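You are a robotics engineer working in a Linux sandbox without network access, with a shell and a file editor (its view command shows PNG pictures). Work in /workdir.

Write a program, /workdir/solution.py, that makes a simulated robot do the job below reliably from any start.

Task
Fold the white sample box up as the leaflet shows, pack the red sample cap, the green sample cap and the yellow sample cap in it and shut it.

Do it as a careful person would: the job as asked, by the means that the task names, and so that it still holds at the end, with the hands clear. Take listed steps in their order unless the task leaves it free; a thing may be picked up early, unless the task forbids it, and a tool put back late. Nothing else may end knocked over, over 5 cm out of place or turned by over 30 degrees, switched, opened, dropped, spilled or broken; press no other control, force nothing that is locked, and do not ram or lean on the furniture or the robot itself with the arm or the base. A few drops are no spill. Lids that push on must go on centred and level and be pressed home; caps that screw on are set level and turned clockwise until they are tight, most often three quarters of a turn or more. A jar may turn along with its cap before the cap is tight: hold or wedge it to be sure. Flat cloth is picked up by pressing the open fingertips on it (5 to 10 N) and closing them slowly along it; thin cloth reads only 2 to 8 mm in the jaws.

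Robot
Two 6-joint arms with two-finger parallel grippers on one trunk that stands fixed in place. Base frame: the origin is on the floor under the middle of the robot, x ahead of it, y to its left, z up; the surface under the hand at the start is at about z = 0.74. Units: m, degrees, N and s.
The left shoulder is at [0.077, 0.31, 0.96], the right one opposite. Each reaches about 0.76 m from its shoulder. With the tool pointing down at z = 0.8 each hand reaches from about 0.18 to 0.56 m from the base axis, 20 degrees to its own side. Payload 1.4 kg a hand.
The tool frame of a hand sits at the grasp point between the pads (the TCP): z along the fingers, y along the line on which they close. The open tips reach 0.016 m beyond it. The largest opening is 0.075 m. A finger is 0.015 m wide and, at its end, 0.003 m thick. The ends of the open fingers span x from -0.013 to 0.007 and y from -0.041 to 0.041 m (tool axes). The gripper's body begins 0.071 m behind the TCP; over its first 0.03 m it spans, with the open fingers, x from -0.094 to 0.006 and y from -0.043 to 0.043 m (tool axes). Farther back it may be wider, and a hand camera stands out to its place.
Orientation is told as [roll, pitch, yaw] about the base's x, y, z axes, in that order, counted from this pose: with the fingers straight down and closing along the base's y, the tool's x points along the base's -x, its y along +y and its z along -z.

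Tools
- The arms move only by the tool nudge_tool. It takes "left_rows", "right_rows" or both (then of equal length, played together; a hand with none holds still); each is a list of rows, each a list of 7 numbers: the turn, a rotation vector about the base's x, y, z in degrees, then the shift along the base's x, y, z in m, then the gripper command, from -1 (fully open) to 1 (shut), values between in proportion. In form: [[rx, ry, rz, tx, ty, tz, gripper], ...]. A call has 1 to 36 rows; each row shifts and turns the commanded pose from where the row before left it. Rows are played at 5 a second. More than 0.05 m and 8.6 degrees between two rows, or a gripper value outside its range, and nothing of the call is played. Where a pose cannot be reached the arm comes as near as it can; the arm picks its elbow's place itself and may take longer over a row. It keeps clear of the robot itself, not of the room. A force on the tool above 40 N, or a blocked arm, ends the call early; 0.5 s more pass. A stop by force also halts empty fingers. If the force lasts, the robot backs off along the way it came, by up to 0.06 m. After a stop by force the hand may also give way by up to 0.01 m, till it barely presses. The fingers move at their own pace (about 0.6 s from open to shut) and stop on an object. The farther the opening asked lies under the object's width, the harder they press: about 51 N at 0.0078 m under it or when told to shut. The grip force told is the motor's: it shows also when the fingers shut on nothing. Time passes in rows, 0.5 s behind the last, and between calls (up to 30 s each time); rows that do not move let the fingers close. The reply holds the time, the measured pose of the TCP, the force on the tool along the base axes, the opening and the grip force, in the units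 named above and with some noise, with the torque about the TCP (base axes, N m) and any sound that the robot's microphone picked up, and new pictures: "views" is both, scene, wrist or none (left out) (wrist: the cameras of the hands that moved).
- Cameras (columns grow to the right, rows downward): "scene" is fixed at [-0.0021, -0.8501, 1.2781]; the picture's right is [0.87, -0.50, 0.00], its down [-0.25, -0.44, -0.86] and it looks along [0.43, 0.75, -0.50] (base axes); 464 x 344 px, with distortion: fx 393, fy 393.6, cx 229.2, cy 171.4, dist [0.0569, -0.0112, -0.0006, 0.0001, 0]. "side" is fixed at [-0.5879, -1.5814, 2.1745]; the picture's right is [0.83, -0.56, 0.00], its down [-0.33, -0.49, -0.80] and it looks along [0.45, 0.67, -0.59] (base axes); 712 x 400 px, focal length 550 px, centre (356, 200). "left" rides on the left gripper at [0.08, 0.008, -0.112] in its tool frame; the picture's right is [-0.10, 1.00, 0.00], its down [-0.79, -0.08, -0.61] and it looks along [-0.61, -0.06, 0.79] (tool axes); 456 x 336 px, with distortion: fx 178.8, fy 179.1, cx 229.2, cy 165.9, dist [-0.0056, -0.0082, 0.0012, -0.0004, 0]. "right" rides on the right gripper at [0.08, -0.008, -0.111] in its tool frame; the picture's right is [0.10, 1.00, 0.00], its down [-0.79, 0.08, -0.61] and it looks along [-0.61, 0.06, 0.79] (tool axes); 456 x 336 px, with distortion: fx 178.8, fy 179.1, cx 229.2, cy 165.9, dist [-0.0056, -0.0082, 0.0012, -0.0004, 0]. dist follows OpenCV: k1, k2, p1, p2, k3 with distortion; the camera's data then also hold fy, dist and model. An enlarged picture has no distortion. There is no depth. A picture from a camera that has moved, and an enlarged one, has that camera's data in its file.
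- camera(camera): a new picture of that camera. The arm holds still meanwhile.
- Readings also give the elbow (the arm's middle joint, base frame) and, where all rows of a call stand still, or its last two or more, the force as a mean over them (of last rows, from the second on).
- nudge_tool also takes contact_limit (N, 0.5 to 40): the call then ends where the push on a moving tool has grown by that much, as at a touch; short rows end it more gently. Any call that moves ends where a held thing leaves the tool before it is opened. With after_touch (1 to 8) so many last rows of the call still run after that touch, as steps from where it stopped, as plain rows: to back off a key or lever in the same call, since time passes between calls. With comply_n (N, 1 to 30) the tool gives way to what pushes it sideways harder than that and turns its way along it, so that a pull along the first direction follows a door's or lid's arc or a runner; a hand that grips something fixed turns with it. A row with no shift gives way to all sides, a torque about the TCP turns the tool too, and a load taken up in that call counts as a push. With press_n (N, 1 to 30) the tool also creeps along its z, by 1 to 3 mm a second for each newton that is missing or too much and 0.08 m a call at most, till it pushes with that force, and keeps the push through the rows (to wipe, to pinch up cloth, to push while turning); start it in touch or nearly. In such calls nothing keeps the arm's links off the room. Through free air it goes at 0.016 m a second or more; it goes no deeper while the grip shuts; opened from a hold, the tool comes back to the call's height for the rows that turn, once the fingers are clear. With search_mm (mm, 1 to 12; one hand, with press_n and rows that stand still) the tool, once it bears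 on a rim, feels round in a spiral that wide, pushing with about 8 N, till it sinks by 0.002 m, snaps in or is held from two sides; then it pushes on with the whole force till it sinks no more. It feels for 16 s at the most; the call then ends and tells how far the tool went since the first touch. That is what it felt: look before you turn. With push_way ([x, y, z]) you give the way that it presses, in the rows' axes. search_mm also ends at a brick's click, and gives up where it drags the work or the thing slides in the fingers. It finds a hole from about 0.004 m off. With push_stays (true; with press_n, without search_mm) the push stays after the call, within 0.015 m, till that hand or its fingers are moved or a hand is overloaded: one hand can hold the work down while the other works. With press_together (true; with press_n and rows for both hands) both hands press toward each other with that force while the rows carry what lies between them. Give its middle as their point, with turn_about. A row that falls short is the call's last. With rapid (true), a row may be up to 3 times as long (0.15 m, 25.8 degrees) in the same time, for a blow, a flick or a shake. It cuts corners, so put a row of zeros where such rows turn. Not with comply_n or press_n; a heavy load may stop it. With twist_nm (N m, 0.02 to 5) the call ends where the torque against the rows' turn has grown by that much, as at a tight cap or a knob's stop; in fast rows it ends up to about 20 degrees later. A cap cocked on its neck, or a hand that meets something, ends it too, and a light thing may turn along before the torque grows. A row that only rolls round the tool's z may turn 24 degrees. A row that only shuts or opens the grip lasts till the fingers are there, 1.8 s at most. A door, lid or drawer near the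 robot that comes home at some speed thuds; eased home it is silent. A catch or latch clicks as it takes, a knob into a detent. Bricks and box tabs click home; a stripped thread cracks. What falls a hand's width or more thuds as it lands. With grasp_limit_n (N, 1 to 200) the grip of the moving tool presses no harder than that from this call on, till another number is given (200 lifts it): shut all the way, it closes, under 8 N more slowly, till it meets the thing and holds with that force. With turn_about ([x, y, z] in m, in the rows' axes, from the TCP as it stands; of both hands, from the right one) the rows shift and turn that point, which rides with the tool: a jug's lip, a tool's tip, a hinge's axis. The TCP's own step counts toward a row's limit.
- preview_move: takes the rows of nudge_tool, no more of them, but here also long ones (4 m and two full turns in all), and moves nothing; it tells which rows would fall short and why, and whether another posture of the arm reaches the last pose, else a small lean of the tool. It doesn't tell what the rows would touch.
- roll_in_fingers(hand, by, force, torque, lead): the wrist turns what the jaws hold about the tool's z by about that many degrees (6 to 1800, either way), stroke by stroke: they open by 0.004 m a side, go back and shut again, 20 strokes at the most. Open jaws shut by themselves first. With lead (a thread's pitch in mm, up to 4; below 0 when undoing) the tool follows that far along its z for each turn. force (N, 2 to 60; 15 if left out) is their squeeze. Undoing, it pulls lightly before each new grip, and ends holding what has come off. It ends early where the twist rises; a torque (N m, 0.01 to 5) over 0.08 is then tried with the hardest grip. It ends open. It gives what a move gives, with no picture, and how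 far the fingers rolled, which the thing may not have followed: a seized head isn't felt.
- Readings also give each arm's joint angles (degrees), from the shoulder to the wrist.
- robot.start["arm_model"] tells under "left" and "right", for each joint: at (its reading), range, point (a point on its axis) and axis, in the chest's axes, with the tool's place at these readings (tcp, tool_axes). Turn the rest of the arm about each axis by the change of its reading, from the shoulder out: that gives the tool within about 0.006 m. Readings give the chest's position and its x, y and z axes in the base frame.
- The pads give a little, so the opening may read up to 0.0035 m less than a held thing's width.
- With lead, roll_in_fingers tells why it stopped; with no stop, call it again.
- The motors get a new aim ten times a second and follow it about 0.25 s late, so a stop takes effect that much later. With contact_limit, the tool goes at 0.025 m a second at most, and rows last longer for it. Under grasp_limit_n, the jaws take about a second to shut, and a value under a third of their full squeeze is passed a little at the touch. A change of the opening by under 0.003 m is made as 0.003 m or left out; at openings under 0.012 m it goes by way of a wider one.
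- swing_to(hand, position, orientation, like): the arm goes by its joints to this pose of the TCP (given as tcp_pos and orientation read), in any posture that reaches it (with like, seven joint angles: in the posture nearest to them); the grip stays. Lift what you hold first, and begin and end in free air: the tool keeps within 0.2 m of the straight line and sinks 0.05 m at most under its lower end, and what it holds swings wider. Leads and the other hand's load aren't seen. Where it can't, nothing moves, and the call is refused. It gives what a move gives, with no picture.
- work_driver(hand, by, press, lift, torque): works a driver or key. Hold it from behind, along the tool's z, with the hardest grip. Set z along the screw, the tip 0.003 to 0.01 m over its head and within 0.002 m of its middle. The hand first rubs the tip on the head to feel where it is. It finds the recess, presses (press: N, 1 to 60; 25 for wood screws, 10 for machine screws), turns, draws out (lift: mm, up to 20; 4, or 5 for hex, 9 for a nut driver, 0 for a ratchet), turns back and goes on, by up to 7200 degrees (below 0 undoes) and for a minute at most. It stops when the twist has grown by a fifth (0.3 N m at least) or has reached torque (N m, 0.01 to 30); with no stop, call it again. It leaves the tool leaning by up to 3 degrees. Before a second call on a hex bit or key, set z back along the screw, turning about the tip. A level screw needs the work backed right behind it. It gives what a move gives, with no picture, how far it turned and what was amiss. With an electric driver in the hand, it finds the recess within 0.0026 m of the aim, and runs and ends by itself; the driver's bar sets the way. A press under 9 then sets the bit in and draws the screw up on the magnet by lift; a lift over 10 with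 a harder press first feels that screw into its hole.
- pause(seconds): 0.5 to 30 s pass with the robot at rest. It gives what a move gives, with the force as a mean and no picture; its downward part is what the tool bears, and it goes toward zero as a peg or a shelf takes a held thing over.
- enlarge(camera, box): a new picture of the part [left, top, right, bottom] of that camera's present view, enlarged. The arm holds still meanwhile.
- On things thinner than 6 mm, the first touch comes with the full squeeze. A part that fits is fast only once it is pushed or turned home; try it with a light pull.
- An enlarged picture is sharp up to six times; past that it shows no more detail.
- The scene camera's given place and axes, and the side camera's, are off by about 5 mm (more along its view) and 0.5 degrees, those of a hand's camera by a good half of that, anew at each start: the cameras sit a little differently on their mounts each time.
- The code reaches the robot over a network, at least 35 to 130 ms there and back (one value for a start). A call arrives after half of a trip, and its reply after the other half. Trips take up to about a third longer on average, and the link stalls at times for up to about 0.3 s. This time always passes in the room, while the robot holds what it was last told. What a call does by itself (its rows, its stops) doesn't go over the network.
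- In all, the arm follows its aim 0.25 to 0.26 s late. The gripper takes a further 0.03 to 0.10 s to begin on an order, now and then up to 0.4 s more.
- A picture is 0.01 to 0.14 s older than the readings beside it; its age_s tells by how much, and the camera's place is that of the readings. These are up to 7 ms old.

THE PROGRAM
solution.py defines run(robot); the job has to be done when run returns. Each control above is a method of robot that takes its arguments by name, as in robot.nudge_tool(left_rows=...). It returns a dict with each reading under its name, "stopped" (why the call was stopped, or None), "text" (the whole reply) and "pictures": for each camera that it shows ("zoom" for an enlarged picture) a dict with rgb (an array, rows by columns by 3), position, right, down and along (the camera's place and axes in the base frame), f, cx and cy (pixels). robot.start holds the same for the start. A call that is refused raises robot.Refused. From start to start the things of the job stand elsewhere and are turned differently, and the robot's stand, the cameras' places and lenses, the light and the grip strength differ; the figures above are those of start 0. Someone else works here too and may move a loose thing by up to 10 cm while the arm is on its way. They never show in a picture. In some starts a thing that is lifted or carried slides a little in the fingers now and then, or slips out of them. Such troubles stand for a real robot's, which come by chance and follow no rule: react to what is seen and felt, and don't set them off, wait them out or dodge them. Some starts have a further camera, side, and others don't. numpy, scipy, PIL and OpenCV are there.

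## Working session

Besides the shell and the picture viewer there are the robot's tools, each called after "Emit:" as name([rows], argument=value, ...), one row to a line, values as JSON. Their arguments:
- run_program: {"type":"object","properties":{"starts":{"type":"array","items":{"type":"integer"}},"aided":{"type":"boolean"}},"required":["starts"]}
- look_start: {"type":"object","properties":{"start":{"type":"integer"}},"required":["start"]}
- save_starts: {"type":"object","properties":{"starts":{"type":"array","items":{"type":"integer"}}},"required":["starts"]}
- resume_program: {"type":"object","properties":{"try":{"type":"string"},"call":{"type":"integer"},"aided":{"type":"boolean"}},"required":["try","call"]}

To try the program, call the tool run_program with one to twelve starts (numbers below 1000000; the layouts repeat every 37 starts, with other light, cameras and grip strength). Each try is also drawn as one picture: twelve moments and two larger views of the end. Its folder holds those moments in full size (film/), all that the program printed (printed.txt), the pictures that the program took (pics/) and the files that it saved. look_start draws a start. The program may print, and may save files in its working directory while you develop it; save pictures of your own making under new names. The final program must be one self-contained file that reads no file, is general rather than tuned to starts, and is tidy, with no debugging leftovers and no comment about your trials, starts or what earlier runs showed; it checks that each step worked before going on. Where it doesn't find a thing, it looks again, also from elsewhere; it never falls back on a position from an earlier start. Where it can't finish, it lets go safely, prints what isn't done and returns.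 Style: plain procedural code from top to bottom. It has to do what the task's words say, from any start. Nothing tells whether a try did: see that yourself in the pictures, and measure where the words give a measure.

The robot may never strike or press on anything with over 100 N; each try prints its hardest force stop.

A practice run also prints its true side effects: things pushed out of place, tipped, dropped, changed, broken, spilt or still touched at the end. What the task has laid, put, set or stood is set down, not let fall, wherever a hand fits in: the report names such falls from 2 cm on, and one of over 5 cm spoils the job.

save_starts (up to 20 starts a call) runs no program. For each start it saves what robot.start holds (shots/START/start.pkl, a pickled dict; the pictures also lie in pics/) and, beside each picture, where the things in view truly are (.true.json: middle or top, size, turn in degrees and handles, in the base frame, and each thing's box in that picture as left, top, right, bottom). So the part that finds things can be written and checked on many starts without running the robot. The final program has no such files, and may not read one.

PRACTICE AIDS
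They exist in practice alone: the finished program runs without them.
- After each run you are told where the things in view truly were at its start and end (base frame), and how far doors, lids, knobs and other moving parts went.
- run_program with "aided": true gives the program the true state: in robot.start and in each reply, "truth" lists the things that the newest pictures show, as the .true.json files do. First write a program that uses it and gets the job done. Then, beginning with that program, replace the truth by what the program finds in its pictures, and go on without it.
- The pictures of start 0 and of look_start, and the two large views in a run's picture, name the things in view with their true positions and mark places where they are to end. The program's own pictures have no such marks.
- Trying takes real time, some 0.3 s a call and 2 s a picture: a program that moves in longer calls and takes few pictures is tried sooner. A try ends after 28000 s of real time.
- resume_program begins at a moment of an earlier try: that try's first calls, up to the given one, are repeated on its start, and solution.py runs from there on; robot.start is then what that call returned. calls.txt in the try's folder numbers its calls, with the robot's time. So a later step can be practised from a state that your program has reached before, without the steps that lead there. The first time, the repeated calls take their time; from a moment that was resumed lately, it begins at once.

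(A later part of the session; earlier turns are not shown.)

View /workdir/runs/134_start42/film.png

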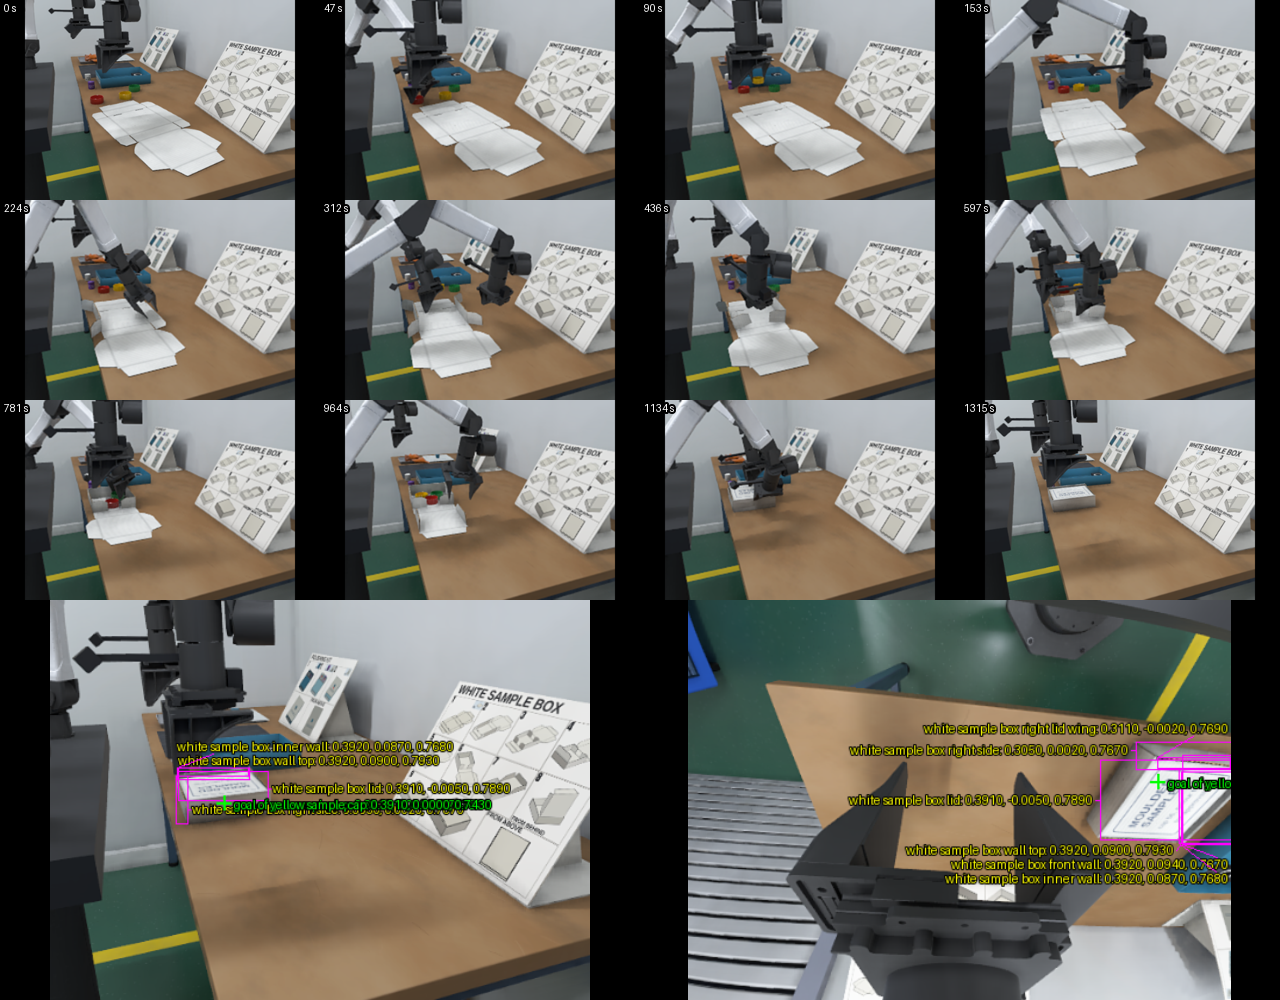

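```bash
cd /workdir; cat src/f_lid.py; tail -150 runs/134_start50/calls.txt | cut -c1-160 | head -5; ls runs/134_start50/pics | tail -40
```

```text
# ---------------------------------------------------------------- packing, and the lid

PLACES = (vec(0, 42), vec(-36, -20), vec(36, -20))


def in_box(colour):
    return apply(inv(box_frame()), vec(*S.caps[colour]))[:2]


def clears_lid(colour):
    """Whether a cap is in the box, and off the places where the wings and the flap come down."""
    x, y = in_box(colour)
    return abs(x) < 46 and -42 < y < 60


def is_packed(colour):
    return clears_lid(colour) and colour not in S.unchecked


def pack(colour, effort):
    def place():
        others = [in_box(c) for c in COLOURS if c != colour]
        P = max(PLACES, key=lambda P: min(62, *norm(P[:2] - others, axis=1)))
        return apply(box_frame(), P)[:2], 3

    go_to(S.packing_spot, 35, 15)
    if clears_lid(colour):
        see_cap(colour, from_table(vec(*S.caps[colour], 85), toward_shoulder('left', S.caps[colour], 0, 10))._replace(w=75))
    elif not move_cap(colour, place, LEANS, into_box=True):
        put_aside(colour)


def fold_wing(s, effort):
    name, C, L = ('wing', s), vec(82 * s, 276), 43.5
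    go_to(S.lid_spot, 25, 8, lambda: can_be_lifted(name, C, L))
    crease(name, C, L, pointing(90, (0, 10)), 25)
    h, R = side_hand(s, 174, 288)
    push_over(h, name, vec(82, 208) if s > 0 else C, L, R, 75, 160, 4.5 + 0.5 * effort, (7 + 2 * effort,), 1 + 3 * effort)
    inspect(h)


def fold_flap(effort):
    C, L = vec(0, 316), 43
    go_to(S.lid_spot, 30, 10)
    crease('flap', C, L, pointing(0), 25)
    release('right')
    travel('right', Aim(vec(0, 340, 110), pointing(0, (0, 8)), 35))
    hold('left', vec(5, 188, 3), pointing(0, (12, -34)), 16)
    push_over('right', 'flap', C, L, pointing(0, (0, 8)), 35, 125 + 10 * effort, 4.8)
    inspect('right')


def across(angle):
    return vec(0, *cos_sin(angle))


def on_lid(angle, along, off=0.):
    """A point along the lid, and off its inner face, when back wall and lid together have turned by that angle."""
    return vec(0, 91.6, 1.5) + 51 * across(min(90, 0.84 * angle)) + along * across(angle) + off * across(angle + 90)


def lid_angle():
    return S.angle['back'] + S.angle['lid']


def steady_tray():
    """Rest the left hand's fingers on the front wall, out of the lid's way."""
    a = Aim(vec(0, -85, 55), pointing(90, (0, -43)), at=vec(-18, 0, 3))
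    release('left')
    travel('left', shifted(a, 50 * Z))
    look('left')
    settle('left', shifted(a, 10 * Z))
    move('left', a._replace(F=-2 * Z), step=4, wait=1)
    move('left', a._replace(F=vec(0, 1.5, -11)), step=15, wait=1)


def lift_lid(effort):
    """Raise the lid by its flap, so that it stays off the table."""
    def aim(angle, w=0, force=0.):
        R = pointing(0, (min(25, 0.6 * angle), 0), (0, 90 - 0.8 * angle - S.angle['flap']))
        return Aim(on_lid(angle, 173.4) + 24 * across(angle + S.angle['flap']), R, w, force * across(angle + 90))

    start = lid_angle()
    travel('right', shifted(aim(start, 36), 55 * Z))
    look('right')
    settle('right', shifted(aim(start, 36), 35 * across(start + S.angle['flap'])), times=1)
    move('right', aim(start, 36), wait=1)
    move('right', aim(start), wait=5, grasp_limit_n=12)
    if not 0.3 < opening('right') < 9:
        raise Mishap('the flap is not in the jaws')
    expect('back', 10, anywhere=(0, 60))
    expect('lid', 3, anywhere=(-20, 40))
    move('right', *[aim(a, 0, 0.7) for a in np.linspace(start, 55, 9)[1:]], wait=15)
    move('right', *map(aim, (44, 33, 22)), wait=1)
    move('right', aim(22, 40), wait=2, grasp_limit_n=200)
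    move('right', shifted(aim(22, 40), 45 * across(22 + S.angle['flap'])))
    inspect('right')


def swing_lid():
    """Push the lid over from behind; the hand opens as it goes, so that one finger stays behind the back wall.

    A lid that is creased already would set its wings on the ears, so then the back wall is pushed upright first.
    """
    def aim(angle):
        R, w = pointing(0, (0, np.interp(angle, [50, 110], [45, 25]))), np.interp(angle, [55, 110], [0, 54])
        along = np.interp(angle, [50, 120], [150, 48])
        P = on_lid(angle, along, -4) if angle > 45 else on_lid(angle, 173.4) - 45 * across(45) - 5 * across(135)
        way = across(angle + 90 if angle < 120 else np.interp(angle, [120, 140], [235, 265]))
        return Aim(P, R, w, np.interp(angle, [0, 90, 180], [40, 120, 190]) / along * way, fingertip(R, -Y, w))

    def low(y, z, lean, w, forward=0., down=0.):
        R = pointing(0, (0, lean))
        return Aim(vec(0, y, z), R, w, vec(0, -forward, -down), fingertip(R, -Y, w))

    edge = Aim(vec(0, 316), pointing(0, (0, 45)))
    travel('right', shifted(edge, vec(0, 45, 72)))
    if S.angle['lid'] > 30:
        settle('right', low(185, 48, 48, 0))
        path = [low(*step) for step in ((131, 50, 48, 0), (111, 56, 46, 0, 1.5), (90, 61, 42, 0, 2.5, 0.5),
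                                        (73, 72, 34, 30, 3, 1), (60, 77, 28, 54, 2.5, 2))] + [aim(154)]
    else:
        settle('right', shifted(edge, vec(0, 20, 6.5)))
        move('right', shifted(edge, vec(0, -20, 5.5)), step=10, wait=1)
        path = [aim(angle) for angle in (25, 45, 65, 85, 103, 120, 133, 145, 154)]
    expect('back', 50, anywhere=(0, 100))
    expect('lid', 50, anywhere=(-10, 100))
    trace('right', path, gain=0.6, most=30, limit=20)
    forget('right')
    move('right', aim(154)._replace(P=where('right', aim(154).at), F=-4 * Z), wait=1)


def leave_tray():
    """Take the left hand off the front wall; the box may then slide with the right hand, which keeps the lid down."""
    forget('left')
    before = where('right')
    way = ((-66, 63), (-66, 70), (-140, 80))
    move('left', *[Aim(vec(0, y, z), pointing(90, (0, -43)), at=TIP + 6 * X) for y, z in way], wait=3)
    S.estimate[:2] += box_frame()[:2, :2] @ (where('right') - before)[:2]


def behind_box(force=0.):
    return Aim(vec(0, 95.5, 44), pointing(0, (0, 40)), F=-force * Y)


def tuck(start):
    """Lay a finger flat against the flap to bend it in, and lower the lid with the other; the right hand backs the box.

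    Once the flap is behind the front wall the jaws open, which frees the finger from under the lid's edge.
    """
    def aim(angle, along, tilt, w=75, forward=0., down=0.):
        R = pointing(0, (8, 0), (0, min(180 - angle - tilt, 8)))
        return Aim(on_lid(angle, along, -2), R, w, forward * across(angle + 180) - down * Z, fingertip(R, Y, w))

    bend = ((157, 128, 20, 75, 0.5, 1, 1.5), (157, 118, 22, 66, 3, 1, 3.5), (157, 106, 23, 63, 6, 1.5, 6),
            (163, 106, 23, 63, 6, 1.5, 6), (170, 106, 22, 63, 6, 2, 6), (170, 110, 20, 63, 1.5, 2, 2.5))
    lower = ((170.5, 114, 14.5, 75, 0, 2, 1.5), (172, 118, 7, 75, 0, 2, 1), (175, 120, -1, 75, 0, 2, 0.5),
             (179, 120, -8, 75, 0, 3, 0))
    travel('left', shifted(aim(128, 140, 20), vec(0, -170, 40)))
    move('left', shifted(aim(128, 140, 20), 35 * Z))
    settle('left', aim(128, 140, 20))
    move('left', aim(138, 138, 20), aim(148, 135, 20, down=0.5), aim(157, 132, 20, down=1), step=10, wait=1)
    forget('right')
    move('right', shifted(behind_box(), vec(0, 18, 46)), shifted(behind_box(), 15 * Y))
    settle('right', shifted(behind_box(), 9 * Y), times=1)
    for angle, *step, back in bend + lower if start < 169.5 else lower[1:]:
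        a = aim(max(angle, min(start, 167)), *step)
        play({'left': [command('left', a)], 'right': [command('right', behind_box(back))]}, step=10, wait=1)
        S.bias['left'][2] -= 0.6 * np.clip(where('left', a.at)[2] - a.P[2] - 1, 0, 4)
    move('right', shifted(behind_box(), vec(0, 35, 8)), shifted(behind_box(), vec(0, 70, 20)))
    call('pause', seconds=4)
    move('left', aim(177, 120, -8), aim(173, 120, -8), step=4, wait=1)
    move('left', aim(160, 130, 12), shifted(aim(160, 130, 12), vec(0, -110, 50)))
    may_have_moved(10, 2)


def see_lid():
    """A shut box shows no cap and has the outline of one; a lid whose flap or wings stay outside springs open."""
    park('right')
    a = Aim(vec(15, -90, 165), pointing(0), 75)
    travel('left', a._replace(R=eased('left', a)))
    view = take_view('left')
    S.unknown.clear()
    for name, angle, doubt in (('back', 88, 2), ('lid', 90, 4), ('flap', 88, 0)):
        expect(name, angle, doubt)
    if see_caps([view]) or not absorb(view, 0.75):
        expect('back', 48, anywhere=(0, 100))
        expect('lid', 40, anywhere=(-10, 100))
        expect('flap', 55, 10)
        inspect('left')


def shut_lid(effort):
    """A lid that stays nearly shut, as with its flap on top of the front wall, only has to be tucked in again."""
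    start = lid_angle() if known('back', 'lid') else 0
    if start > 158:
        travel('right', shifted(behind_box(), vec(0, 30, 60)))
    else:
        go_to(S.shutting_spot, 20, 10)
        steady_tray()
        if lid_angle() < 8:
            lift_lid(effort)
        swing_lid()
        leave_tray()
    tuck(start)
    see_lid()
731 1116.0 s nudge_tool
732 1117.0 s nudge_tool
733 1117.9 s nudge_tool
734 1118.9 s nudge_tool
735 1120.0 s nudge_tool
871_left.json
871_left.png
873_left.json
873_left.png
876_left.json
876_left.png
879_left.json
879_left.png
882_left.json
882_left.png
886_left.json
886_left.png
889_left.json
889_left.png
892_left.json
892_left.png
899_left.json
899_left.png
902_right.json
902_right.png
905_right.json
905_right.png
908_left.json
908_left.png
911_left.json
911_left.png
914_left.json
914_left.png
917_left.json
917_left.png
920_left.json
920_left.png
928_left.json
928_left.png
931_right.json
931_right.png
934_right.json
934_right.png
937_left.json
937_left.png
```

```bash
cd /workdir; cat src/c_see.py
```

```text
# ---------------------------------------------------------------- the card

def panel(parent, corners, folds, cuts=()):
    """A convex panel of the flat card; its first edge is its hinge. `cuts` are further edges: start, end, outward."""
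    V = np.array(corners, float)
    E = np.roll(V, -1, 0) - V
    N = unit(E[:, ::-1] * [1, -1])
    N *= np.sign(((V - V.mean(0)) * N).sum(1))[:, None]
    edges = [(V[i], E[i], N[i], i in folds) for i in range(len(V))]
    edges += [(np.array(a), np.subtract(b, a), n, False) for a, b, n in cuts]
    rim = []
    for start, e, n, fold in edges:
        k = max(1, int(norm(e) / 5))
        rim += [(*(start + e * (j + 0.5) / k), *n, fold) for j in range(k)]
    return SimpleNamespace(parent=parent, corners=V, normals=N, offsets=(V * N).sum(1), rim=np.array(rim),
                           axis=np.cross(vec(*-N[0]), Z), hinge=vec(*V[0], 1.5))


def band(parent, half, y0, y1, folds, end=None, cuts=()):
    return panel(parent, [(-half, y0), (half, y0), (end or half, y1), (-(end or half), y1)], folds, cuts)


def card_model():
    slots = [((x, -84.5 + 2.4 * s), (x + 36, -84.5 + 2.4 * s), (0, -s)) for x in (-65.5, 29.5) for s in (1, -1)]
    tabs = [((x, -200), (x + 34, -200), (0, -1)) for x in (-64, 30)]
    card = {'floor': band(None, 86.4, -91.6, 91.6, (0, 1, 2, 3), cuts=slots),
            'front': band('floor', 88, -91.6, -142.6, (0, 2)),
            'top': band('front', 83.5, -142.6, -149.6, (0, 2)),
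            'inner': band('top', 83.5, -149.6, -197, (0,), 82, tabs),
            'back': band('floor', 87, 91.6, 142.6, (0, 2)),
            'lid': band('back', 82, 142.6, 316, (0, 1, 2, 3)),
            'flap': band('lid', 77, 316, 359, (0,), 66)}
    inner = card['inner']
    inner.rim = inner.rim[(inner.rim[:, 1] != -197) | (np.abs(np.abs(inner.rim[:, 0]) - 47) > 19)]
    for s in (1, -1):
        def ear(t, end):
            corners = [(89.7, 88.2), (136.1, 88.2), (136.1, 127), (126, end), (89.7, end)]
            return panel(('side', s), np.multiply(corners, (s, t)), (0,))
        wing = [(82, 146), (82, 309), (125.5, 292), (125.5, 196.5), (116, 175), (103, 159), (93, 151.5)]
        side = [(86.4, -88.2), (86.4, 88.2), (138, 88.2), (138, -88.2)]
        card['side', s] = panel('floor', np.multiply(side, (s, 1)), (0, 1, 3))
        card['ear', s, -1], card['ear', s, 1] = ear(-1, 147), ear(1, 145.5)
        card['wing', s] = panel('lid', np.multiply(wing, (s, 1)), (0,))
    return card


CARD = card_model()
PANELS = list(CARD)
HINGES = PANELS[1:]


def carried_by(name):
    """The panel and all that hang on it."""
    return [name] + [k for n in HINGES if CARD[n].parent == name for k in carried_by(n)]


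def panel_frames(angles):
    F = {'floor': np.eye(4)}
    for n in HINGES:
        F[n] = F[CARD[n].parent] @ turn_about(CARD[n].hinge, CARD[n].axis * angles[n])
    return F


def card_corners(angles):
    F = panel_frames(angles)
    return [apply(F[n], np.c_[p.corners, np.full(len(p.corners), 1.5)]) for n, p in CARD.items()]


def first_hit(F, eye, P, own, grow):
    """How far along the rays from the eye to P (1 at P) another panel is met."""
    nearest = np.full(len(P), np.inf)
    for j, (n, p) in enumerate(CARD.items()):
        e, D = apply(inv(F[n]), eye), (P - eye) @ F[n][:3, :3]
        t = (1.5 - e[2]) / np.where(np.abs(D[:, 2]) < 1e-6, 1e-6, D[:, 2])
        inside = ((e[:2] + t[:, None] * D[:, :2]) @ p.normals.T < p.offsets + grow).all(1)
        nearest = np.where(inside & (t > 0) & (own != j), np.minimum(nearest, t), nearest)
    return nearest


def outline(view, C, angles, leave_out=()):
    """Points at which a camera at C sees white card end against the table or a cut edge. Undersides are too dark."""
    F, eye, rows = panel_frames(angles), C[:3, 3], []
    for j, (n, p) in enumerate(CARD.items()):
        e, k = apply(inv(F[n]), eye), len(p.rim)
        up = np.sign(e[2] - 1.5)
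        if n not in leave_out and up * F[n][2, 2] > -0.4:
            P, N = np.c_[p.rim[:, :2], np.full(k, 1.5 + 1.5 * up)], np.c_[p.rim[:, 2:4], np.zeros(k)]
            out = unit(np.cross(np.cross(N, Z), e - P))
            out *= np.sign(np.einsum('ni,ni->n', out, N - 0.05 * up * Z))[:, None]
            rows.append(np.c_[apply(F[n], P), apply(F[n], P - 3 * up * Z), out @ F[n][:3, :3].T, np.full(k, j),
                              p.rim[:, 4], -3 * up * out[:, 2], 45 * (out * N).sum(1)])
    A = np.vstack(rows)
    Q = apply(inv(C), A[:, :3])
    A = A[(Q[:, 2] > 20) & (np.abs(Q[:, :2]).max(1) < 1.6 * Q[:, 2]) & (sample(view.hidden, project(view, Q), 1) < 0.01)]
    P, back, out, (own, fold, cut_width, face_width) = A[:, :3], A[:, 3:6], A[:, 6:9], A[:, 9:].T
    far = norm(P - eye, axis=1)
    pixel = far / view.f
    aside = 3 * out * pixel[:, None]
    seen = first_hit(F, eye, P, own, 1) > 1 - 2.5 / far
    cut = (fold == 0) & (cut_width > 1.2 * pixel) & (first_hit(F, eye, (P + 2 * back) / 3, own, 0.3) > 1 - 1 / far)
    white = (face_width > 3 * pixel) | np.isfinite(first_hit(F, eye, P - aside, own, -1))
    first = seen & white & (cut | np.isinf(first_hit(F, eye, P + aside, own, 1)))
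    behind = first_hit(F, eye, back + aside, own, -1)
    second = seen & cut & np.isfinite(behind) & (behind > 1 + 8 / far)
    ok = np.r_[np.flatnonzero(first), np.flatnonzero(second)]
    P, out = np.vstack([P[first], back[second]]), np.vstack([out[first], -out[second]])
    Q = apply(inv(C), P)
    U = project(view, Q)
    D = np.stack([(project(view, Q + 0.01 * r) - U) / 0.01 for r in C[:3, :3]], -1)
    across = unit(np.einsum('nij,nj->ni', D, np.cross(out, P - eye))[:, ::-1] * [1, -1])
    across *= np.sign(np.einsum('ni,nij,nj->n', across, D, out))[:, None]
    return SimpleNamespace(P=P, U=U, across=across, gradient=np.einsum('ni,nij->nj', across, D), frames=F,
                           panel=own[ok].astype(int), noise=np.hypot(0.6, (0.5 + 0.5 * fold[ok]) / pixel[ok]))


# ---------------------------------------------------------------- pictures

def project(view, Q):
    z = np.maximum(Q[..., 2], 1e-6)
    x, y = np.clip(Q[..., 0] / z, -1.9, 1.9), np.clip(Q[..., 1] / z, -1.9, 1.9)
    k1, k2, p1, p2, k3 = view.dist
    r = x * x + y * y
    return np.stack([view.f * (x * k + 2 * p1 * x * y + p2 * (r + 2 * x * x)) + view.cx,
                     view.fy * (y * k + p1 * (r + 2 * y * y) + 2 * p2 * x * y) + view.cy], -1)


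def sample(image, U, outside=0):
    V = U.reshape(-1, 2).astype(np.float32)
    grid = np.vstack([V, np.zeros((1000 - len(V) % 1000, 2), np.float32)]).reshape(-1, 1000, 2)
    values = cv2.remap(image.astype(np.float32), grid, None, cv2.INTER_LINEAR, borderValue=outside)
    return values.ravel()[:len(V)].reshape(U.shape[:-1])


def peak_shift(profile, i):
    k = np.arange(len(i))
    i = np.clip(i, 1, profile.shape[1] - 2)
    a, b, c = profile[k, i - 1], profile[k, i], profile[k, i + 1]
    return np.clip(0.5 * (a - c) / np.minimum(a - 2 * b + c, -1e-6), -1, 1)


def make_view(h, picture):
    """A picture split into what tells white card from brown table, with the robot's own parts masked."""
    rgb = cv2.GaussianBlur(picture['rgb'].astype(np.float32), (0, 0), 0.6)
    R, G, B = rgb.transpose(2, 0, 1)
    warm, off = (R - B) / (R + B + 20), np.abs(G - (R + B) / 2)
    brown = (warm > 0.19) & (warm < 0.6) & (off < 0.2 * (R - B))
    ratio = np.median(B[brown] / R[brown]) if brown.sum() > 500 else 0.45
    view = SimpleNamespace(h=h, T=read_pose(h), q=read_joints(h), w=opening(h), rgb=rgb, warm=warm, brown=brown,
                           white=B - ratio * R, pale=(np.abs(warm - 0.02) < 0.14) & (off < 0.08 * G + 4) & (G > 85),
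                           f=picture['f'], fy=picture.get('fy', picture['f']), cx=picture['cx'], cy=picture['cy'],
                           dist=picture.get('dist', np.zeros(5)))
    if h not in S.mount:
        axes = nearest_rotation(np.array([picture[k] for k in ('right', 'down', 'along')]).T)
        S.mount[h] = inv(view.T) @ frame(axes, np.array(picture['position']) * 1000)
    if view.w > 50 and len(S.mounts_seen[h]) < 5:
        S.mounts_seen[h].append(fit_mount(view))
        places, weights = zip(*S.mounts_seen[h])
        S.mount[h][:3, 3] = np.average(places, 0, np.array(weights) ** 8 + 1e-9)
    o = other(h)
    T, points, _ = forward(o, read_joints(o))
    cube = 40 * np.array([(x, y, z) for x in (1, -1) for y in (1, -1) for z in (1, -1)])
    wrist = apply(T, (-44, 0, -150))
    links = [np.vstack([a + cube, b + cube]) for a, b in ((wrist, points[3]), (points[3], points[2]))]
    theirs = [apply(T, P) for P in hand_parts(opening(o)) + [CAMERA_BODY]] + links
    mask = np.zeros(R.shape, np.uint8)
    for P in hand_parts(view.w) + [apply(inv(view.T), P) for P in theirs]:
        Q = apply(inv(S.mount[h]), P)
        Q = Q[Q[:, 2] > 3]
        if len(Q) > 2:
            cv2.fillConvexPoly(mask, cv2.convexHull(project(view, Q).round().astype(np.int32)), 1)
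    view.hidden = cv2.dilate(mask, np.ones((5, 5), np.uint8)).astype(np.float32)
    return view


def take_view(h):
    """A picture lags behind a move, so the arm rests first."""
    call('pause', seconds=0.5)
    return make_view(h, call('camera', camera=h)['pictures'][h])


def camera_pose(view, x=None):
    return true_pose(view.h, view.T, view.q, x) @ S.mount[view.h]


def fit_mount(view):
    """Where the camera truly sits on its hand, from the outline of the open fingers; and how well that fits."""
    zi, zo = np.arange(14, -21, -3.), np.arange(14, -29, -3.)
    inner = np.c_[np.interp(-zi, [-14, -8, 20], [-7, -13, -38.4]), np.interp(-zi, [-14, 0, 20], [0.3, 0.6, 1.8]), zi]
    outer = np.c_[6 + 0 * zo, np.interp(-zo, [-14, -8, 11, 28], [2.8, 4, 7.3, 14.3]), zo]
    P = np.vstack([inner, outer, (6, 1.2, 14.9)]) + view.w / 2 * Y
    along = np.array([(0.68, 0, 0.73)] * len(zi) + [(0, -0.25, 0.97)] * len(zo) + [Y])
    out = np.array([-Y] * len(zi) + [Y] * len(zo) + [Z])
    P, along, out = [np.vstack([A, A * [1, -1, 1]]) for A in (P, along, out)]
    M, x = S.mount[view.h], vec()

    def pixels(x, P):
        return project(view, apply(inv(M), P) - x)

    for reach in (10, 7, 4, 3, 3):
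        U, t = pixels(x, P), np.arange(-reach, reach + 0.1, 0.5)
        n = unit((pixels(x, P + along) - U)[:, ::-1] * [1, -1])
        n *= np.sign(((pixels(x, P + out) - U) * n).sum(1))[:, None]
        deep, inside, outside = [sample(view.rgb[..., 0], U[:, None] + (t + d)[:, None] * n[:, None])
                                 for d in (-2, -0.8, 0.8)]
        rise = (outside - inside) * (deep < 115)
        r = t[rise.argmax(1)] + 0.5 * peak_shift(rise, rise.argmax(1))
        J, d = np.stack([((pixels(x + e, P) - U) * n).sum(1) for e in np.eye(3)], 1), vec()
        for scale in (0.5, 0.3, 0.2, 0.15):
            w = np.clip(rise.max(1) / 25, 0, 1) ** 2 / (1 + ((r - J @ d) / (scale * reach)) ** 2)
            d = np.linalg.solve(J.T @ (J * w[:, None]) + 0.01 * np.eye(3), J.T @ (w * r) - 0.01 * x)
        x = x + d
    return apply(M, x), (np.abs(r - J @ d) < 0.7).mean()


def find_edges(view, o, spread):
    """For each outline point: how far across the outline a step from white to brown or dark lies, and how clear it is."""
    t = np.arange(-np.ceil(2.5 * spread.max()) - 2, np.ceil(2.5 * spread.max()) + 2.5)
    G = o.U[:, None] + t[:, None] * o.across[:, None]
    white, warm, red, t = sample(view.white, G), sample(view.warm, G), sample(view.rgb[..., 0], G), t[2:-2]
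    drop, inside = white[:, 1:-3] - white[:, 3:-1], np.minimum(warm[:, :-4], warm[:, 1:-3])
    browner = (np.maximum(warm[:, 3:-1], warm[:, 4:]) - inside) / 0.08
    darker = (0.75 - red[:, 4:] / (red[:, :-4] + 1)) / 0.15 * (red[:, :-4] > 80)
    tint = np.clip(np.maximum(browner, darker), 0, 1)
    clear = np.clip(5 * drop / (np.maximum(white[:, :-4], white[:, 1:-3]).clip(0) + 25), 0, 1) * tint
    clear *= (inside < 0.17) & (sample(view.hidden, G, 1)[:, 2:-2] < 0.01) & (np.abs(t) <= 2.5 * spread[:, None] + 0.5)
    clear[:, 1:-1] *= (drop[:, 1:-1] >= drop[:, :-2]) & (drop[:, 1:-1] > drop[:, 2:])
    clear[:, [0, -1]] = 0
    i = (clear * np.exp(-0.5 * (t / (1.6 * spread[:, None])) ** 2)).argmax(1)
    return t[i] + peak_shift(drop, i), clear[np.arange(len(i)), i]


def unknown_panels(but=None):
    return [k for n in S.unknown if n != but for k in carried_by(n)]


def fit_card(view, C0, cov, seed=0):
    """Refine the camera's pose in the box frame, and the doubtful hinge angles, on the card's edges.

    With a seed the fit begins at a random one of the likely poses.
    """
    leave_out = unknown_panels()
    free = [n for n in HINGES if S.doubt[n] > 0 and n not in leave_out]
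    moves = np.array([[p in carried_by(n) for n in free] for p in PANELS], float)
    prior = np.diag([0.] * 6 + [S.doubt[n] ** -2. for n in free])
    prior[:6, :6] = inv(cov)
    unsure = inv(prior)
    x = bool(seed) * np.linalg.cholesky(unsure) @ np.random.default_rng(seed).normal(size=len(prior))

    def posed(x):
        return SimpleNamespace(C=frame(rot(x[3:6]) @ C0[:3, :3], C0[:3, 3] + x[:3]), shift=x[:6], hits=0, share=0, score=0,
                               angles={**S.angle, **{n: S.angle[n] + a for n, a in zip(free, x[6:])}})

    fit = posed(x)
    for turn in range(10):
        o = outline(view, fit.C, fit.angles, leave_out)
        if len(o.P) < 10:
            return fit
        swings = [np.cross(o.frames[n][:3, :3] @ CARD[n].axis, o.P - apply(o.frames[n], CARD[n].hinge)) for n in free]
        J = np.column_stack([-o.gradient, np.radians(np.cross(o.gradient, o.P - fit.C[:3, 3]))]
                            + [np.radians((s * o.gradient).sum(1)) * moves[o.panel, i] for i, s in enumerate(swings)])
        spread = np.clip(np.sqrt(np.einsum('ni,ij,nj->n', J, unsure, J)), 1.2, 9)
        r, clear = find_edges(view, o, spread)
        d = np.zeros(len(x))
        for scale in (1, 0.7, 0.5, 0.35, 0.35):
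            w = clear / (6 * o.noise ** 2) / (1 + ((r - J @ d) / np.maximum(scale * spread, 1.5 * o.noise)) ** 2) ** 2
            post = inv(J.T @ (J * w[:, None]) + prior)
            d = post @ (J.T @ (w * r) - prior @ x)
        x, unsure = x + d, 0.25 * unsure + post
        fit = posed(x)
        if turn >= 3 and np.abs(J @ d).max() < 0.3 and spread.max() < 2.5:
            break
    hit = (clear > 0.15) & (np.abs(r - J @ d) < 2.2 * o.noise)
    fit.cov, fit.doubt = post[:6, :6], dict(zip(free, np.sqrt(np.diag(post))[6:]))
    fit.hits, fit.share, fit.score = hit.sum(), hit.mean(), hit.sum() - (~hit).sum() - x @ prior @ x
    return fit


def scan_hinge(view, C, name):
    """The angle of a hinge, out of all it may have, that fits the picture best."""
    angles = np.arange(*S.unknown[name], 2.5)
    scores = -np.minimum(((angles - S.angle[name]) / 12) ** 2, 3)
    for i, a in enumerate(angles):
        o = outline(view, C, {**S.angle, name: a}, unknown_panels(but=name))
        if len(o.P):
            r, clear = find_edges(view, o, np.full(len(o.P), 1.4))
            scores[i] += (np.minimum(2 * clear, 1) * np.exp(-0.5 * (r / (o.noise + 1)) ** 2) - 0.35).sum()
    rivals = scores[np.abs(angles - angles[scores.argmax()]) > 15]
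    return angles[scores.argmax()], scores.max() - (rivals.max() if len(rivals) else -np.inf)


def expect(name, angle, doubt=3, anywhere=None):
    """Note what a hinge should have come to; `anywhere` is the range in which to search for it."""
    S.angle[name], S.doubt[name] = angle, doubt
    if anywhere:
        S.unknown[name] = anywhere


def may_have_moved(mm, degrees):
    S.cov[:3, :3] += np.diag([mm, mm, degrees]) ** 2


def predicted_camera(view):
    """The camera's pose in the box frame, how it depends on the estimate, and the estimate's covariance."""
    part = ARM_PART[view.h]
    rest = np.arange(part.stop - 6, part.stop)
    x, cov = S.estimate.copy(), S.cov.copy()
    x[rest], cov[rest], cov[:, rest] = 0, 0, 0
    cov[rest, rest] = ARM_SPREAD[-6:] ** 2
    C, H = inv(box_frame(x)) @ camera_pose(view, x), np.zeros((6, len(x)))
    for i in [0, 1, 2, 3, *range(part.start, part.stop)]:
        y = x + 0.05 * np.eye(len(x))[i]
        D = inv(box_frame(y)) @ camera_pose(view, y)
        H[:, i] = np.r_[(D - C)[:3, 3], rotvec(D @ inv(C))] / 0.05
    return C, H, x, cov


def fits(fit):
    return fit.hits >= 30 and fit.share > 0.62 or fit.hits >= 15 and fit.share > 0.85


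def best_fit(view, C, H, cov):
    """Fit the card where it should be; if that isn't clearly right, also from other guesses and as if it had slid."""
    best = None
    for seed, (mm, degrees) in enumerate([(2, 0.7)] * 4 + [(14, 4)] * 20):
        prior = cov + np.diag(np.r_[mm, mm, degrees, np.zeros(len(cov) - 3)] ** 2)
        fit = fit_card(view, C, H @ prior @ H.T, seed * (seed != 4))
        fit.prior, fit.score = prior, fit.score - 0.7 * mm - 3 * bool(seed)
        if best is None or (fits(fit), fit.score) > (fits(best), best.score):
            best = fit
        if best.share > 0.88 and best.hits > 60:
            break
    return best


def absorb(view, least=0):
    """Update the box, the hinges and the arm's errors from a view. False if the card isn't where it was expected."""
    C, H, x, cov = predicted_camera(view)
    fit = best_fit(view, C, H, cov)
    if not fits(fit) or fit.share < least:
        return False
    scanned = [n for n in HINGES if n in S.unknown]
    for name in scanned:
        if name not in unknown_panels(but=name):
            angle, margin = scan_hinge(view, fit.C, name)
            if margin > 3.5:
                expect(name, angle)
                del S.unknown[name]
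    if len(S.unknown) < len(scanned):
        again = best_fit(view, C, H, cov)
        fit = again if fits(again) else fit
    V = H @ fit.prior @ H.T
    gain = fit.prior @ H.T @ inv(V)
    S.estimate, S.cov = x + gain @ fit.shift, fit.prior + gain @ (fit.cov - V) @ gain.T
    S.angle = dict(fit.angles)
    S.doubt.update({n: max(d, 1.) for n, d in fit.doubt.items()})
    for h in HANDS:
        if S.holding[h]:
            S.held_at = apply(box_frame(), where(h))
    return True


GRID_X, GRID_Y, CELL = np.arange(60, 900, 5.), np.arange(-850, 600, 5.), 5.
GRID = np.stack(np.meshgrid(GRID_X, GRID_Y, indexing='ij'), -1)


def from_above(view, image):
    """A picture laid on the table's plane; zero where the view shows nothing of it."""
    Q = apply(inv(camera_pose(view)), np.dstack([GRID, np.full(GRID.shape[:2], S.estimate[3])]))
    U = project(view, Q)
    good = (Q[..., 2] > 20) & (np.abs(Q[..., :2]).max(-1) < 1.6 * Q[..., 2]) & (norm(Q, axis=-1) < 720)
    return sample(image, U) * good * (sample(view.hidden, U, 1) < 0.01)


def draw(polygons, origin, shape):
    mask = np.zeros(shape, np.uint8)
    for P in polygons:
        cv2.fillConvexPoly(mask, ((P[:, :2] - origin)[:, ::-1] / CELL * 16).round().astype(np.int32), 1, shift=4)
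    return mask


def grown(mask, mm):
    return cv2.distanceTransform((mask == 0).astype(np.uint8), cv2.DIST_L2, 5) * CELL <= mm


def search(view):
    """Look for the box anywhere in a view, by its shape against the table, and take the place that fits best."""
    seen = from_above(view, view.pale * 1. - view.brown).astype(np.float32)
    seen = np.pad(seen, 80)
    eye = apply(inv(box_frame()), camera_pose(view)[:3, 3])
    shadow = [eye + (P - eye) * eye[2] / np.maximum(eye[2] - P[:, 2:], 0.4 * eye[2]) for P in card_corners(S.angle)]
    found = []
    for yaw in np.arange(0, 360, 5):
        inside = draw([P @ rot(yaw * Z).T for P in shadow], -400, (161, 161)) > 0
        shape = 0.25 * inside + 0.75 * (inside & grown(~inside, 25)) - (grown(inside, 25) & ~inside)
        score = cv2.matchTemplate(seen, shape.astype(np.float32), cv2.TM_CCORR)
        found.append((score.max(), *GRID[np.unravel_index(score.argmax(), score.shape)], yaw))
    tried = []
    S.cov[:3], S.cov[:, :3] = 0, 0
    may_have_moved(12, 3)
    for _, *place in sorted(found, reverse=True):
        if len(tried) < 4 and all(abs(wrap(place[2] - t[2][2])) > 12 for t in tried):
            S.estimate[:3] = place
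            C, H, _, cov = predicted_camera(view)
            fit = fit_card(view, C, H @ cov @ H.T)
            tried.append((fits(fit), fit.hits * fit.share, place))
    good, score, S.estimate[:3] = max(tried)
    return good and score > 60 and absorb(view)


def glance(h):
    """Note the box and the caps from where the hand is. False if the box isn't seen where it was expected."""
    view = take_view(h)
    found = absorb(view)
    see_caps([view])
    return found


def look(h, all_folds=False):
    """Look at the box, from higher up and from the sides if need be, and come back."""
    start, here = S.sent[h], Aim(where(h), hand_in_box(h)[:3, :3], S.sent[h][1])
    for d in (vec(), vec(0, 0, 40), vec(45, 0, 55), vec(-45, 0, 55)):
        if d.any():
            a = shifted(here, d)._replace(R=eased(h, shifted(here, d), most=18))
            if not in_reach(h, a):
                continue
            move(h, a, step=30, wait=1)
        if glance(h) and not (all_folds and S.unknown):
            if d.any() and not all_folds:
                play({h: [start]}, wait=1)
            return
    raise Mishap('the %s camera does not see the box and its folds' % h)


def inspect(h):
    look(h, all_folds=True)


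def colour_mask(view, colour):
    R, G, B = view.rgb.transpose(2, 0, 1)
    mask = {'red': (R > 40) & (R - G > 0.42 * R) & (np.abs(G - B) < 0.26 * (R - B)),
            'green': (G > 25) & (G - R > 0.15 * G) & (G - B > 0.2 * G),
            'yellow': (R > 50) & (G - B > 0.46 * R) & (G > 0.66 * R) & (G < 1.1 * R)}[colour]
    return cv2.morphologyEx((mask & (view.hidden == 0)).astype(np.uint8), cv2.MORPH_CLOSE, np.ones((3, 3), np.uint8))


def fit_cap(eye, rays, f):
    """A cap's middle from the rays that graze it, and how much of it is seen. Its size helps to tell how far it is.

    The cap's outer wall takes on the table's colour, so an outline that falls short there counts for little.
    """
    def ends(z):
        return [(eye + rays * (z + up - eye[2]) / rays[:, 2:])[:, :2] for up in (1, CAP_HEIGHT)]

    P = vec(*np.vstack(ends(S.estimate[3])).mean(0), S.estimate[3])
    for scale in (20, 20, 12, 8, 5, 3, 2, 2, 2, 2):
        (low, high), pixel, drop = ends(P[2]), norm(P - eye) / f, eye[2] - P[2]
        t = np.clip(((P[:2] - low) * (high - low)).sum(1) / (((high - low) ** 2).sum(1) + 1e-6), 0, 1)
        d = low + t[:, None] * (high - low) - P[:2]
        r, n = norm(d, axis=1) - CAP_RADIUS + pixel, unit(d)
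        wall_missed = (t < 0.9) & (r < -pixel)
        w = np.where(wall_missed, 0.03, 1) / (1 + (r / scale) ** 2) ** 2
        J = np.c_[n, np.full(len(n), CAP_RADIUS / drop)]
        prior = vec(0.5, 0.5, (w.sum() + 1) * (0.075 * scale * pixel) ** 2)
        step = np.linalg.solve(J.T @ (J * w[:, None]) + np.diag(prior), J.T @ (w * r) - prior * (P[2] - S.estimate[3]) * Z)
        P = P + vec(*step[:2]) + min(step[2] / drop, 0.3) * (eye - P)
    close = np.abs(r) < 1.5 + 1.2 * pixel
    share = len(np.unique(np.arctan2(*n[close].T) // (np.pi / 12))) / 24
    return P[:2], share * (close.mean() > 0.4 and pixel < 4.2 and abs(P[2] - S.estimate[3]) < 15)


def rays_through(view, U):
    K = np.array([[view.f, 0, view.cx], [0, view.fy, view.cy], [0, 0, 1]])
    flat = cv2.undistortPoints(U[:, None], K, np.array(view.dist, float))[:, 0]
    return np.c_[flat, np.ones(len(U))] @ camera_pose(view)[:3, :3].T


def find_cap(view, colour):
    """The best of the patches of that colour that are shaped like a cap."""
    C, best = camera_pose(view), (None, 0)
    covered = cv2.dilate(view.hidden, np.ones((5, 5), np.uint8))
    for contour in cv2.findContours(colour_mask(view, colour), cv2.RETR_EXTERNAL, cv2.CHAIN_APPROX_NONE)[0]:
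        U = contour[:, 0].astype(float)
        U = U[(sample(covered, U + 2, 1) + sample(covered, U - 2, 1)) < 0.01]
        if len(U) < 20:
            continue
        rays = rays_through(view, U)
        if rays[:, 2].max() < -0.1:
            middle, share = fit_cap(C[:3, 3], rays, view.f)
            if middle[0] > S.edge and share > best[1]:
                best = middle, share
    return best


def cap_on_rim(view, colour):
    """The middle and the axis of a cap that stands on its rim; None if one that lies flat fits the picture as well."""
    C, mask = camera_pose(view), colour_mask(view, colour)
    rims = np.array([(CAP_RADIUS * c, CAP_RADIUS * s, z * CAP_HEIGHT / 2)
                     for c, s in zip(*cos_sin(np.arange(0, 360, 15))) for z in (1, -1)])

    def shape(P):
        hull = cv2.convexHull((project(view, apply(inv(C), P)) * 16).round().astype(np.int32))
        return (cv2.fillConvexPoly(0 * mask, hull, 1, shift=4) > 0) & (view.hidden == 0)

    def middle(image, z):
        ray = rays_through(view, np.argwhere(image).mean(0)[None, ::-1])[0]
        return ray * (z - C[2, 3]) / ray[2]

    def fit(points):
        P = vec(*S.caps[colour], S.estimate[3] + points[:, 2].max())
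        for _ in range(3):
            seen = shape(P + points)
            P = P + middle(patch, P[2]) - middle(seen if seen.any() else patch, P[2])
        return (seen & patch).sum() / (seen | patch).sum(), P

    nearby = mask * shape(vec(*S.caps[colour], S.estimate[3] + 30) + 2 * rims)
    if nearby.sum() < 100:
        return None
    contour = max(cv2.findContours(nearby, cv2.RETR_EXTERNAL, cv2.CHAIN_APPROX_NONE)[0], key=cv2.contourArea)
    patch = cv2.drawContours(0 * mask, [contour], 0, 1, cv2.FILLED) > 0
    turns = [rot(yaw * Z) @ rot(90 * Y) for yaw in range(0, 180, 10)]
    match, P, axis = max(((*fit(rims @ R.T), R[:, 2]) for R in turns), key=lambda found: found[0])
    return (P, axis) if match > fit(rims)[0] + 0.04 else None
```

```bash
cd /workdir; grep -n camera runs/134_start50/calls.txt | tail -40 | awk '{print $1,$2}' | tr '\n' ' '; echo; ls runs/134_start50/pics/*.png | tail -40 | xargs -n1 basename | tr '\n' ' '; echo; ls runs/134_start42/pics/*.png | tail -45 | xargs -n1 basename | tr '\n' ' '; cat dev/mont.py; cat dev/hook.py
```

```text
588:588 897.6 594:594 905.0 614:614 930.0 617:617 934.0 641:641 965.4 644:644 968.4 663:663 996.0 668:668 1008.9 679:679 1028.3 683:683 1036.6 689:689 1043.8 702:702 1061.2 706:706 1069.2 713:713 1077.6 722:722 1098.0 761:761 1166.7 763:763 1169.2 766:766 1172.6 769:769 1176.1 772:772 1185.8 812:812 1255.7 814:814 1258.3 817:817 1261.5 820:820 1264.6 823:823 1274.9 826:826 1279.1 829:829 1283.2 832:832 1287.6 839:839 1299.9 842:842 1304.2 845:845 1308.5 848:848 1311.8 851:851 1325.3 854:854 1329.4 857:857 1333.8 860:860 1338.3 867:867 1350.9 870:870 1355.2 873:873 1359.5 876:876 1362.8 
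641_left.png 647_right.png 667_right.png 671_right.png 695_right.png 698_right.png 718_right.png 723_right.png 734_right.png 739_left.png 745_right.png 758_right.png 762_left.png 769_right.png 779_right.png 819_left.png 821_left.png 824_left.png 827_left.png 830_left.png 871_left.png 873_left.png 876_left.png 879_left.png 882_left.png 886_left.png 889_left.png 892_left.png 899_left.png 902_right.png 905_right.png 908_left.png 911_left.png 914_left.png 917_left.png 920_left.png 928_left.png 931_right.png 934_right.png 937_left.png 
612_left.png 631_left.png 636_right.png 648_right.png 651_left.png 657_right.png 675_right.png 681_right.png 692_right.png 696_left.png 702_right.png 716_right.png 721_left.png 732_left.png 735_left.png 742_right.png 752_right.png 793_left.png 795_left.png 798_left.png 801_left.png 804_left.png 807_left.png 810_left.png 813_left.png 821_left.png 824_right.png 827_right.png 830_left.png 833_left.png 836_left.png 839_left.png 842_left.png 849_left.png 852_right.png 855_right.png 858_left.png 862_left.png 865_left.png 868_left.png 871_left.png 878_left.png 881_right.png 884_right.png 887_left.png import sys
from PIL import Image,ImageDraw
def mont(fs,cols,out='/workdir/pics/m.png',sc=1.0):
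    ims=[Image.open(f).convert('RGB') if isinstance(f,str) else Image.fromarray(f) for f in fs]
    w=int(max(i.width for i in ims)*sc); h=int(max(i.height for i in ims)*sc)
    W=Image.new('RGB',(w*cols,h*((len(ims)+cols-1)//cols)))
    for i,im in enumerate(ims):
        im=im.resize((int(im.width*sc),int(im.height*sc)),Image.LANCZOS)
        if isinstance(fs[i],str): ImageDraw.Draw(im).text((3,3),fs[i].split('/')[-1][:-4],fill=(255,255,0))
        W.paste(im,((i%cols)*w,(i//cols)*h))
    W.save(out)
if __name__=='__main__':
    mont(sys.argv[3:],int(sys.argv[1]),sc=float(sys.argv[2]))


# ================================================================ DEV HOOK (not part of the final program)
import pickle as _pk, sys as _sys, time as _time, os as _os, traceback as _tb
np.set_printoptions(suppress=True, linewidth=220)
D = SimpleNamespace(n=0, truth=None, log=open('log.txt', 'w'), ck={}, views=[], step=0, rows=[])
def P_(*a): print(*a); L_(*a)
def L_(*a): print(*a, file=D.log); D.log.flush()
_SHORT = {('side', 1): 'rs', ('side', -1): 'ls', ('ear', 1, -1): 'rfe', ('ear', 1, 1): 'rbe', ('ear', -1, -1): 'lfe', ('ear', -1, 1): 'lbe',
          'front': 'fw', 'top': 'wt', 'inner': 'iw', 'back': 'bw', 'lid': 'l', 'flap': 'lf', ('wing', 1): 'rlw', ('wing', -1): 'llw'}
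def _truth(r):
    if 'truth' not in r: return None
    L = r['truth'] if isinstance(r['truth'], list) else r['truth']['things']
    return {''.join(w[0] for w in t['name'].replace('white sample box', '').split()) if 'white sample box' in t['name'] else t['name']: t for t in L}
def _stack():
    return '/'.join(f.name for f in _tb.extract_stack()[:-2] if f.name in globals() and f.name[0] != '_' and f.name not in ('run', 'do_job', 'achieve', 'call', 'play', 'move'))
_call = call
def call(name, **kw):
    r = _call(name, **kw); D.n += 1
    D.rows.append((D.n, name, _stack(), {k: v for k, v in kw.items()}, {k: v for k, v in r.items() if k not in ('pictures', 'text', 'truth')}, S.estimate.copy(), dict(S.angle), dict(S.sent)))
    if 'truth' in r: D.truth = _truth(r)
    if r.get('stopped'): L_('#%d STOP' % D.n, _stack(), r['stopped'][:90])
    for k in r:
        if 'heard' in k: (L_ if 'click' in r[k] else P_)('#%d HEARD' % D.n, _stack(), r[k])
        if 'reach' in k: L_('#%d REACH' % D.n, _stack(), k[:50], str(r[k])[:110])
    if name == 'swing_to': L_('  #%d SWING' % D.n, _stack(), kw['hand'][0], ((np.array(r[kw['hand'] + '_tcp_pos']) - kw['position']) * 1000).round(0))
    if name == 'nudge_tool':
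        L_('  #%d' % D.n, _stack(), *['%s %s w%.0f F%s' % (h[0], where(h).round(0), opening(h), (np.array(r[h + '_contact_force']) @ box_frame()[:3, :3]).round(0)) for h in HANDS if h + '_rows' in kw])
    return r
_learn = learn
def learn(h, a, *k, **kw):
    L_('     lag', h[0], (a.P - where(h, a.at)).round(1), 'aim', a.P.round(0)); return _learn(h, a, *k, **kw)
def state(T=None):
    out = 'box %.0f,%.0f,%.0f' % (*S.estimate[:2], S.estimate[2] % 360)
    if T and '' in T: out += ' (%.0f,%.0f,%.0f)' % (*np.array(T['']['centre'][:2]) * 1000, T['']['yaw'] % 360)
    for n, k in _SHORT.items():
        t = T.get(k, {}).get('now') if T else None
        if abs(S.angle[n]) > 1 or n in S.unknown or (t is not None and abs(t) > 1):
            out += ' %s=%.0f%s%s' % (k, S.angle[n], '?' * (n in S.unknown), '' if t is None or abs(t - S.angle[n]) < 2.5 else '(%.0f)' % t)
    return out
_make_view = make_view
def make_view(h, picture):
    v = _make_view(h, picture); v.truth = D.truth; v.n = D.n; v.picture = picture; v.reading = {k: x for k, x in S.reading.items() if k not in ('pictures', 'text', 'truth')}
    D.views.append(dict(n=D.n, h=h, picture={k: x for k, x in picture.items() if k != 'rgb'} | dict(png=cv2.imencode('.png', picture['rgb'])[1]), reading=v.reading, truth=D.truth, stack=_stack(), S=_snap())); return v
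_best_fit = best_fit
def best_fit(*a, **k):
    D.fit = _best_fit(*a, **k); return D.fit
_absorb = absorb
def absorb(view, *a):
    ok = _absorb(view, *a); L_('#%d SEE' % view.n, view.h[0], _stack(), 'ok' if ok else 'NO', '%d/%.2f' % (D.fit.hits, D.fit.share), state(view.truth)); return ok
_see_caps = see_caps
def see_caps(views):
    seen = _see_caps(views); T = views[-1].truth or {}
    L_('#%d CAPS' % D.n, *['%s %s%s' % (c, S.caps[c].round(0), (np.array(T[c + ' sample cap']['centre'][:2]) * 1000).round(0) if c + ' sample cap' in T else '') for c in seen]); return seen
def _snap(): return _pk.dumps({k: v for k, v in S.__dict__.items() if k not in ('robot', 'reading', 'holding', 'bare')} | dict(holding={h: a and tuple(a) for h, a in S.holding.items()}))
_achieve = achieve
def achieve(what, done, action, *a, **k):
    D.step += 1
    if D.step < FROM_STEP: return
    if D.step > LAST_STEP: raise SystemExit
    D.ck[D.step] = dict(n=D.n, S=_snap(), bare=S.bare, reading={k: x for k, x in S.reading.items() if k not in ('pictures', 'text', 'truth')})
    n = D.n; L_('==== step', D.step, 'call', D.n, what); count = [0]
    def act(*x): count[0] += 1; return action(*x)
    try: _achieve(what, done, act, *a, **k)
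    finally:
        L_('%d@%d %s x%d:' % (D.step, n, what, count[0]), state(D.truth))
        if VERBOSE: print('%d@%d %s x%d:' % (D.step, n, what, count[0]), state(D.truth))
        elif count[0] > 1: print('%d@%d x%d' % (D.step, n, count[0]))
_survey = survey
def survey():
    if FROM_STEP: return
    _survey(); (P_ if VERBOSE else L_)('edge %.0f right %.0f' % (S.edge, S.right_end), S.tray_spot, S.lid_spot, state(D.truth), {c: m.round(0).tolist() for c, m in S.caps.items()})
_begin = begin
def begin(robot):
    if not FROM_STEP:
        D.truth = _truth(robot.start); return _begin(robot)
    k = _pk.load(open('/workdir/runs/%s/ck.pkl' % FROM_RUN, 'rb')); D.ck = {i: v for i, v in k.items() if i < FROM_STEP or FROM_STEP < 0}
    k = k[FROM_STEP] if FROM_STEP > 0 else dict([v for v in _pk.load(open('/workdir/runs/%s/views.pkl' % FROM_RUN, 'rb')) if v['n'] == -FROM_STEP][0], bare=k[max(k)]['bare'])
    S.__dict__.update(_pk.loads(k['S'])); S.holding = {h: a and Aim(*a) for h, a in S.holding.items()}
    S.robot, S.reading, S.bare, D.n = robot, k['reading'], k['bare'], k['n']
    S.__dict__.setdefault('clicked', S.__dict__.get('clicks', 0) > 0); S.__dict__.setdefault('lost', dict.fromkeys(HANDS, True)); S.__dict__.setdefault('unchecked', set()); S.__dict__.setdefault('shutting_spot', S.lid_spot - (40 if S.lid_spot[1] < 30 else 0) * Y); S.__dict__.setdefault('front_spot', vec(S.tray_spot[0], -115, 180))
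_run = run
def run(robot):
    try: _run(robot)
    except SystemExit: pass
    finally:
        _pk.dump(D.ck, open('ck.pkl', 'wb')); _pk.dump(D.rows, open('rows.pkl', 'wb')); _pk.dump(D.views, open('views.pkl', 'wb'))
        P_('calls', D.n, 'clock', S.reading['clock'])
import builtins; _print = builtins.print
def print(*a, **k):
    if not k and str(a[0])[:7] in ('Trouble', 'While b', 'The job'): a = ('#%d' % D.n, ' '.join(map(str, a))[:130]); _print(*a, file=D.log)
    _print(*a, **k)
def T_(tag=''):
    call('camera', camera='scene'); P_(tag, ' '.join('%s%s F%s' % (h[0], where(h).round(0), (np.array(S.reading[h + '_contact_force']) @ box_frame()[:3, :3]).round(0)) for h in HANDS).replace('. ', ' ').replace('.]', ']').replace('  ', ' ').replace('  ', ' '),
       '(%.0f,%.0f,%.1f)' % (*np.array(D.truth['']['centre'][:2]) * 1000, D.truth['']['yaw'] % 360), *['%s=%.0f' % (k, D.truth[k]['now']) for k in _SHORT.values() if k in D.truth and abs(D.truth[k].get('now', 0)) > 1])
```

```bash
cd /workdir; A=runs/134_start50/pics; B=runs/134_start42/pics; python3 dev/mont.py 3 1.0 $A/819_left.png $A/830_left.png $A/871_left.png $A/873_left.png $A/899_left.png $A/902_right.png $B/793_left.png $B/795_left.png $B/804_left.png
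```

```text
(no output)
```

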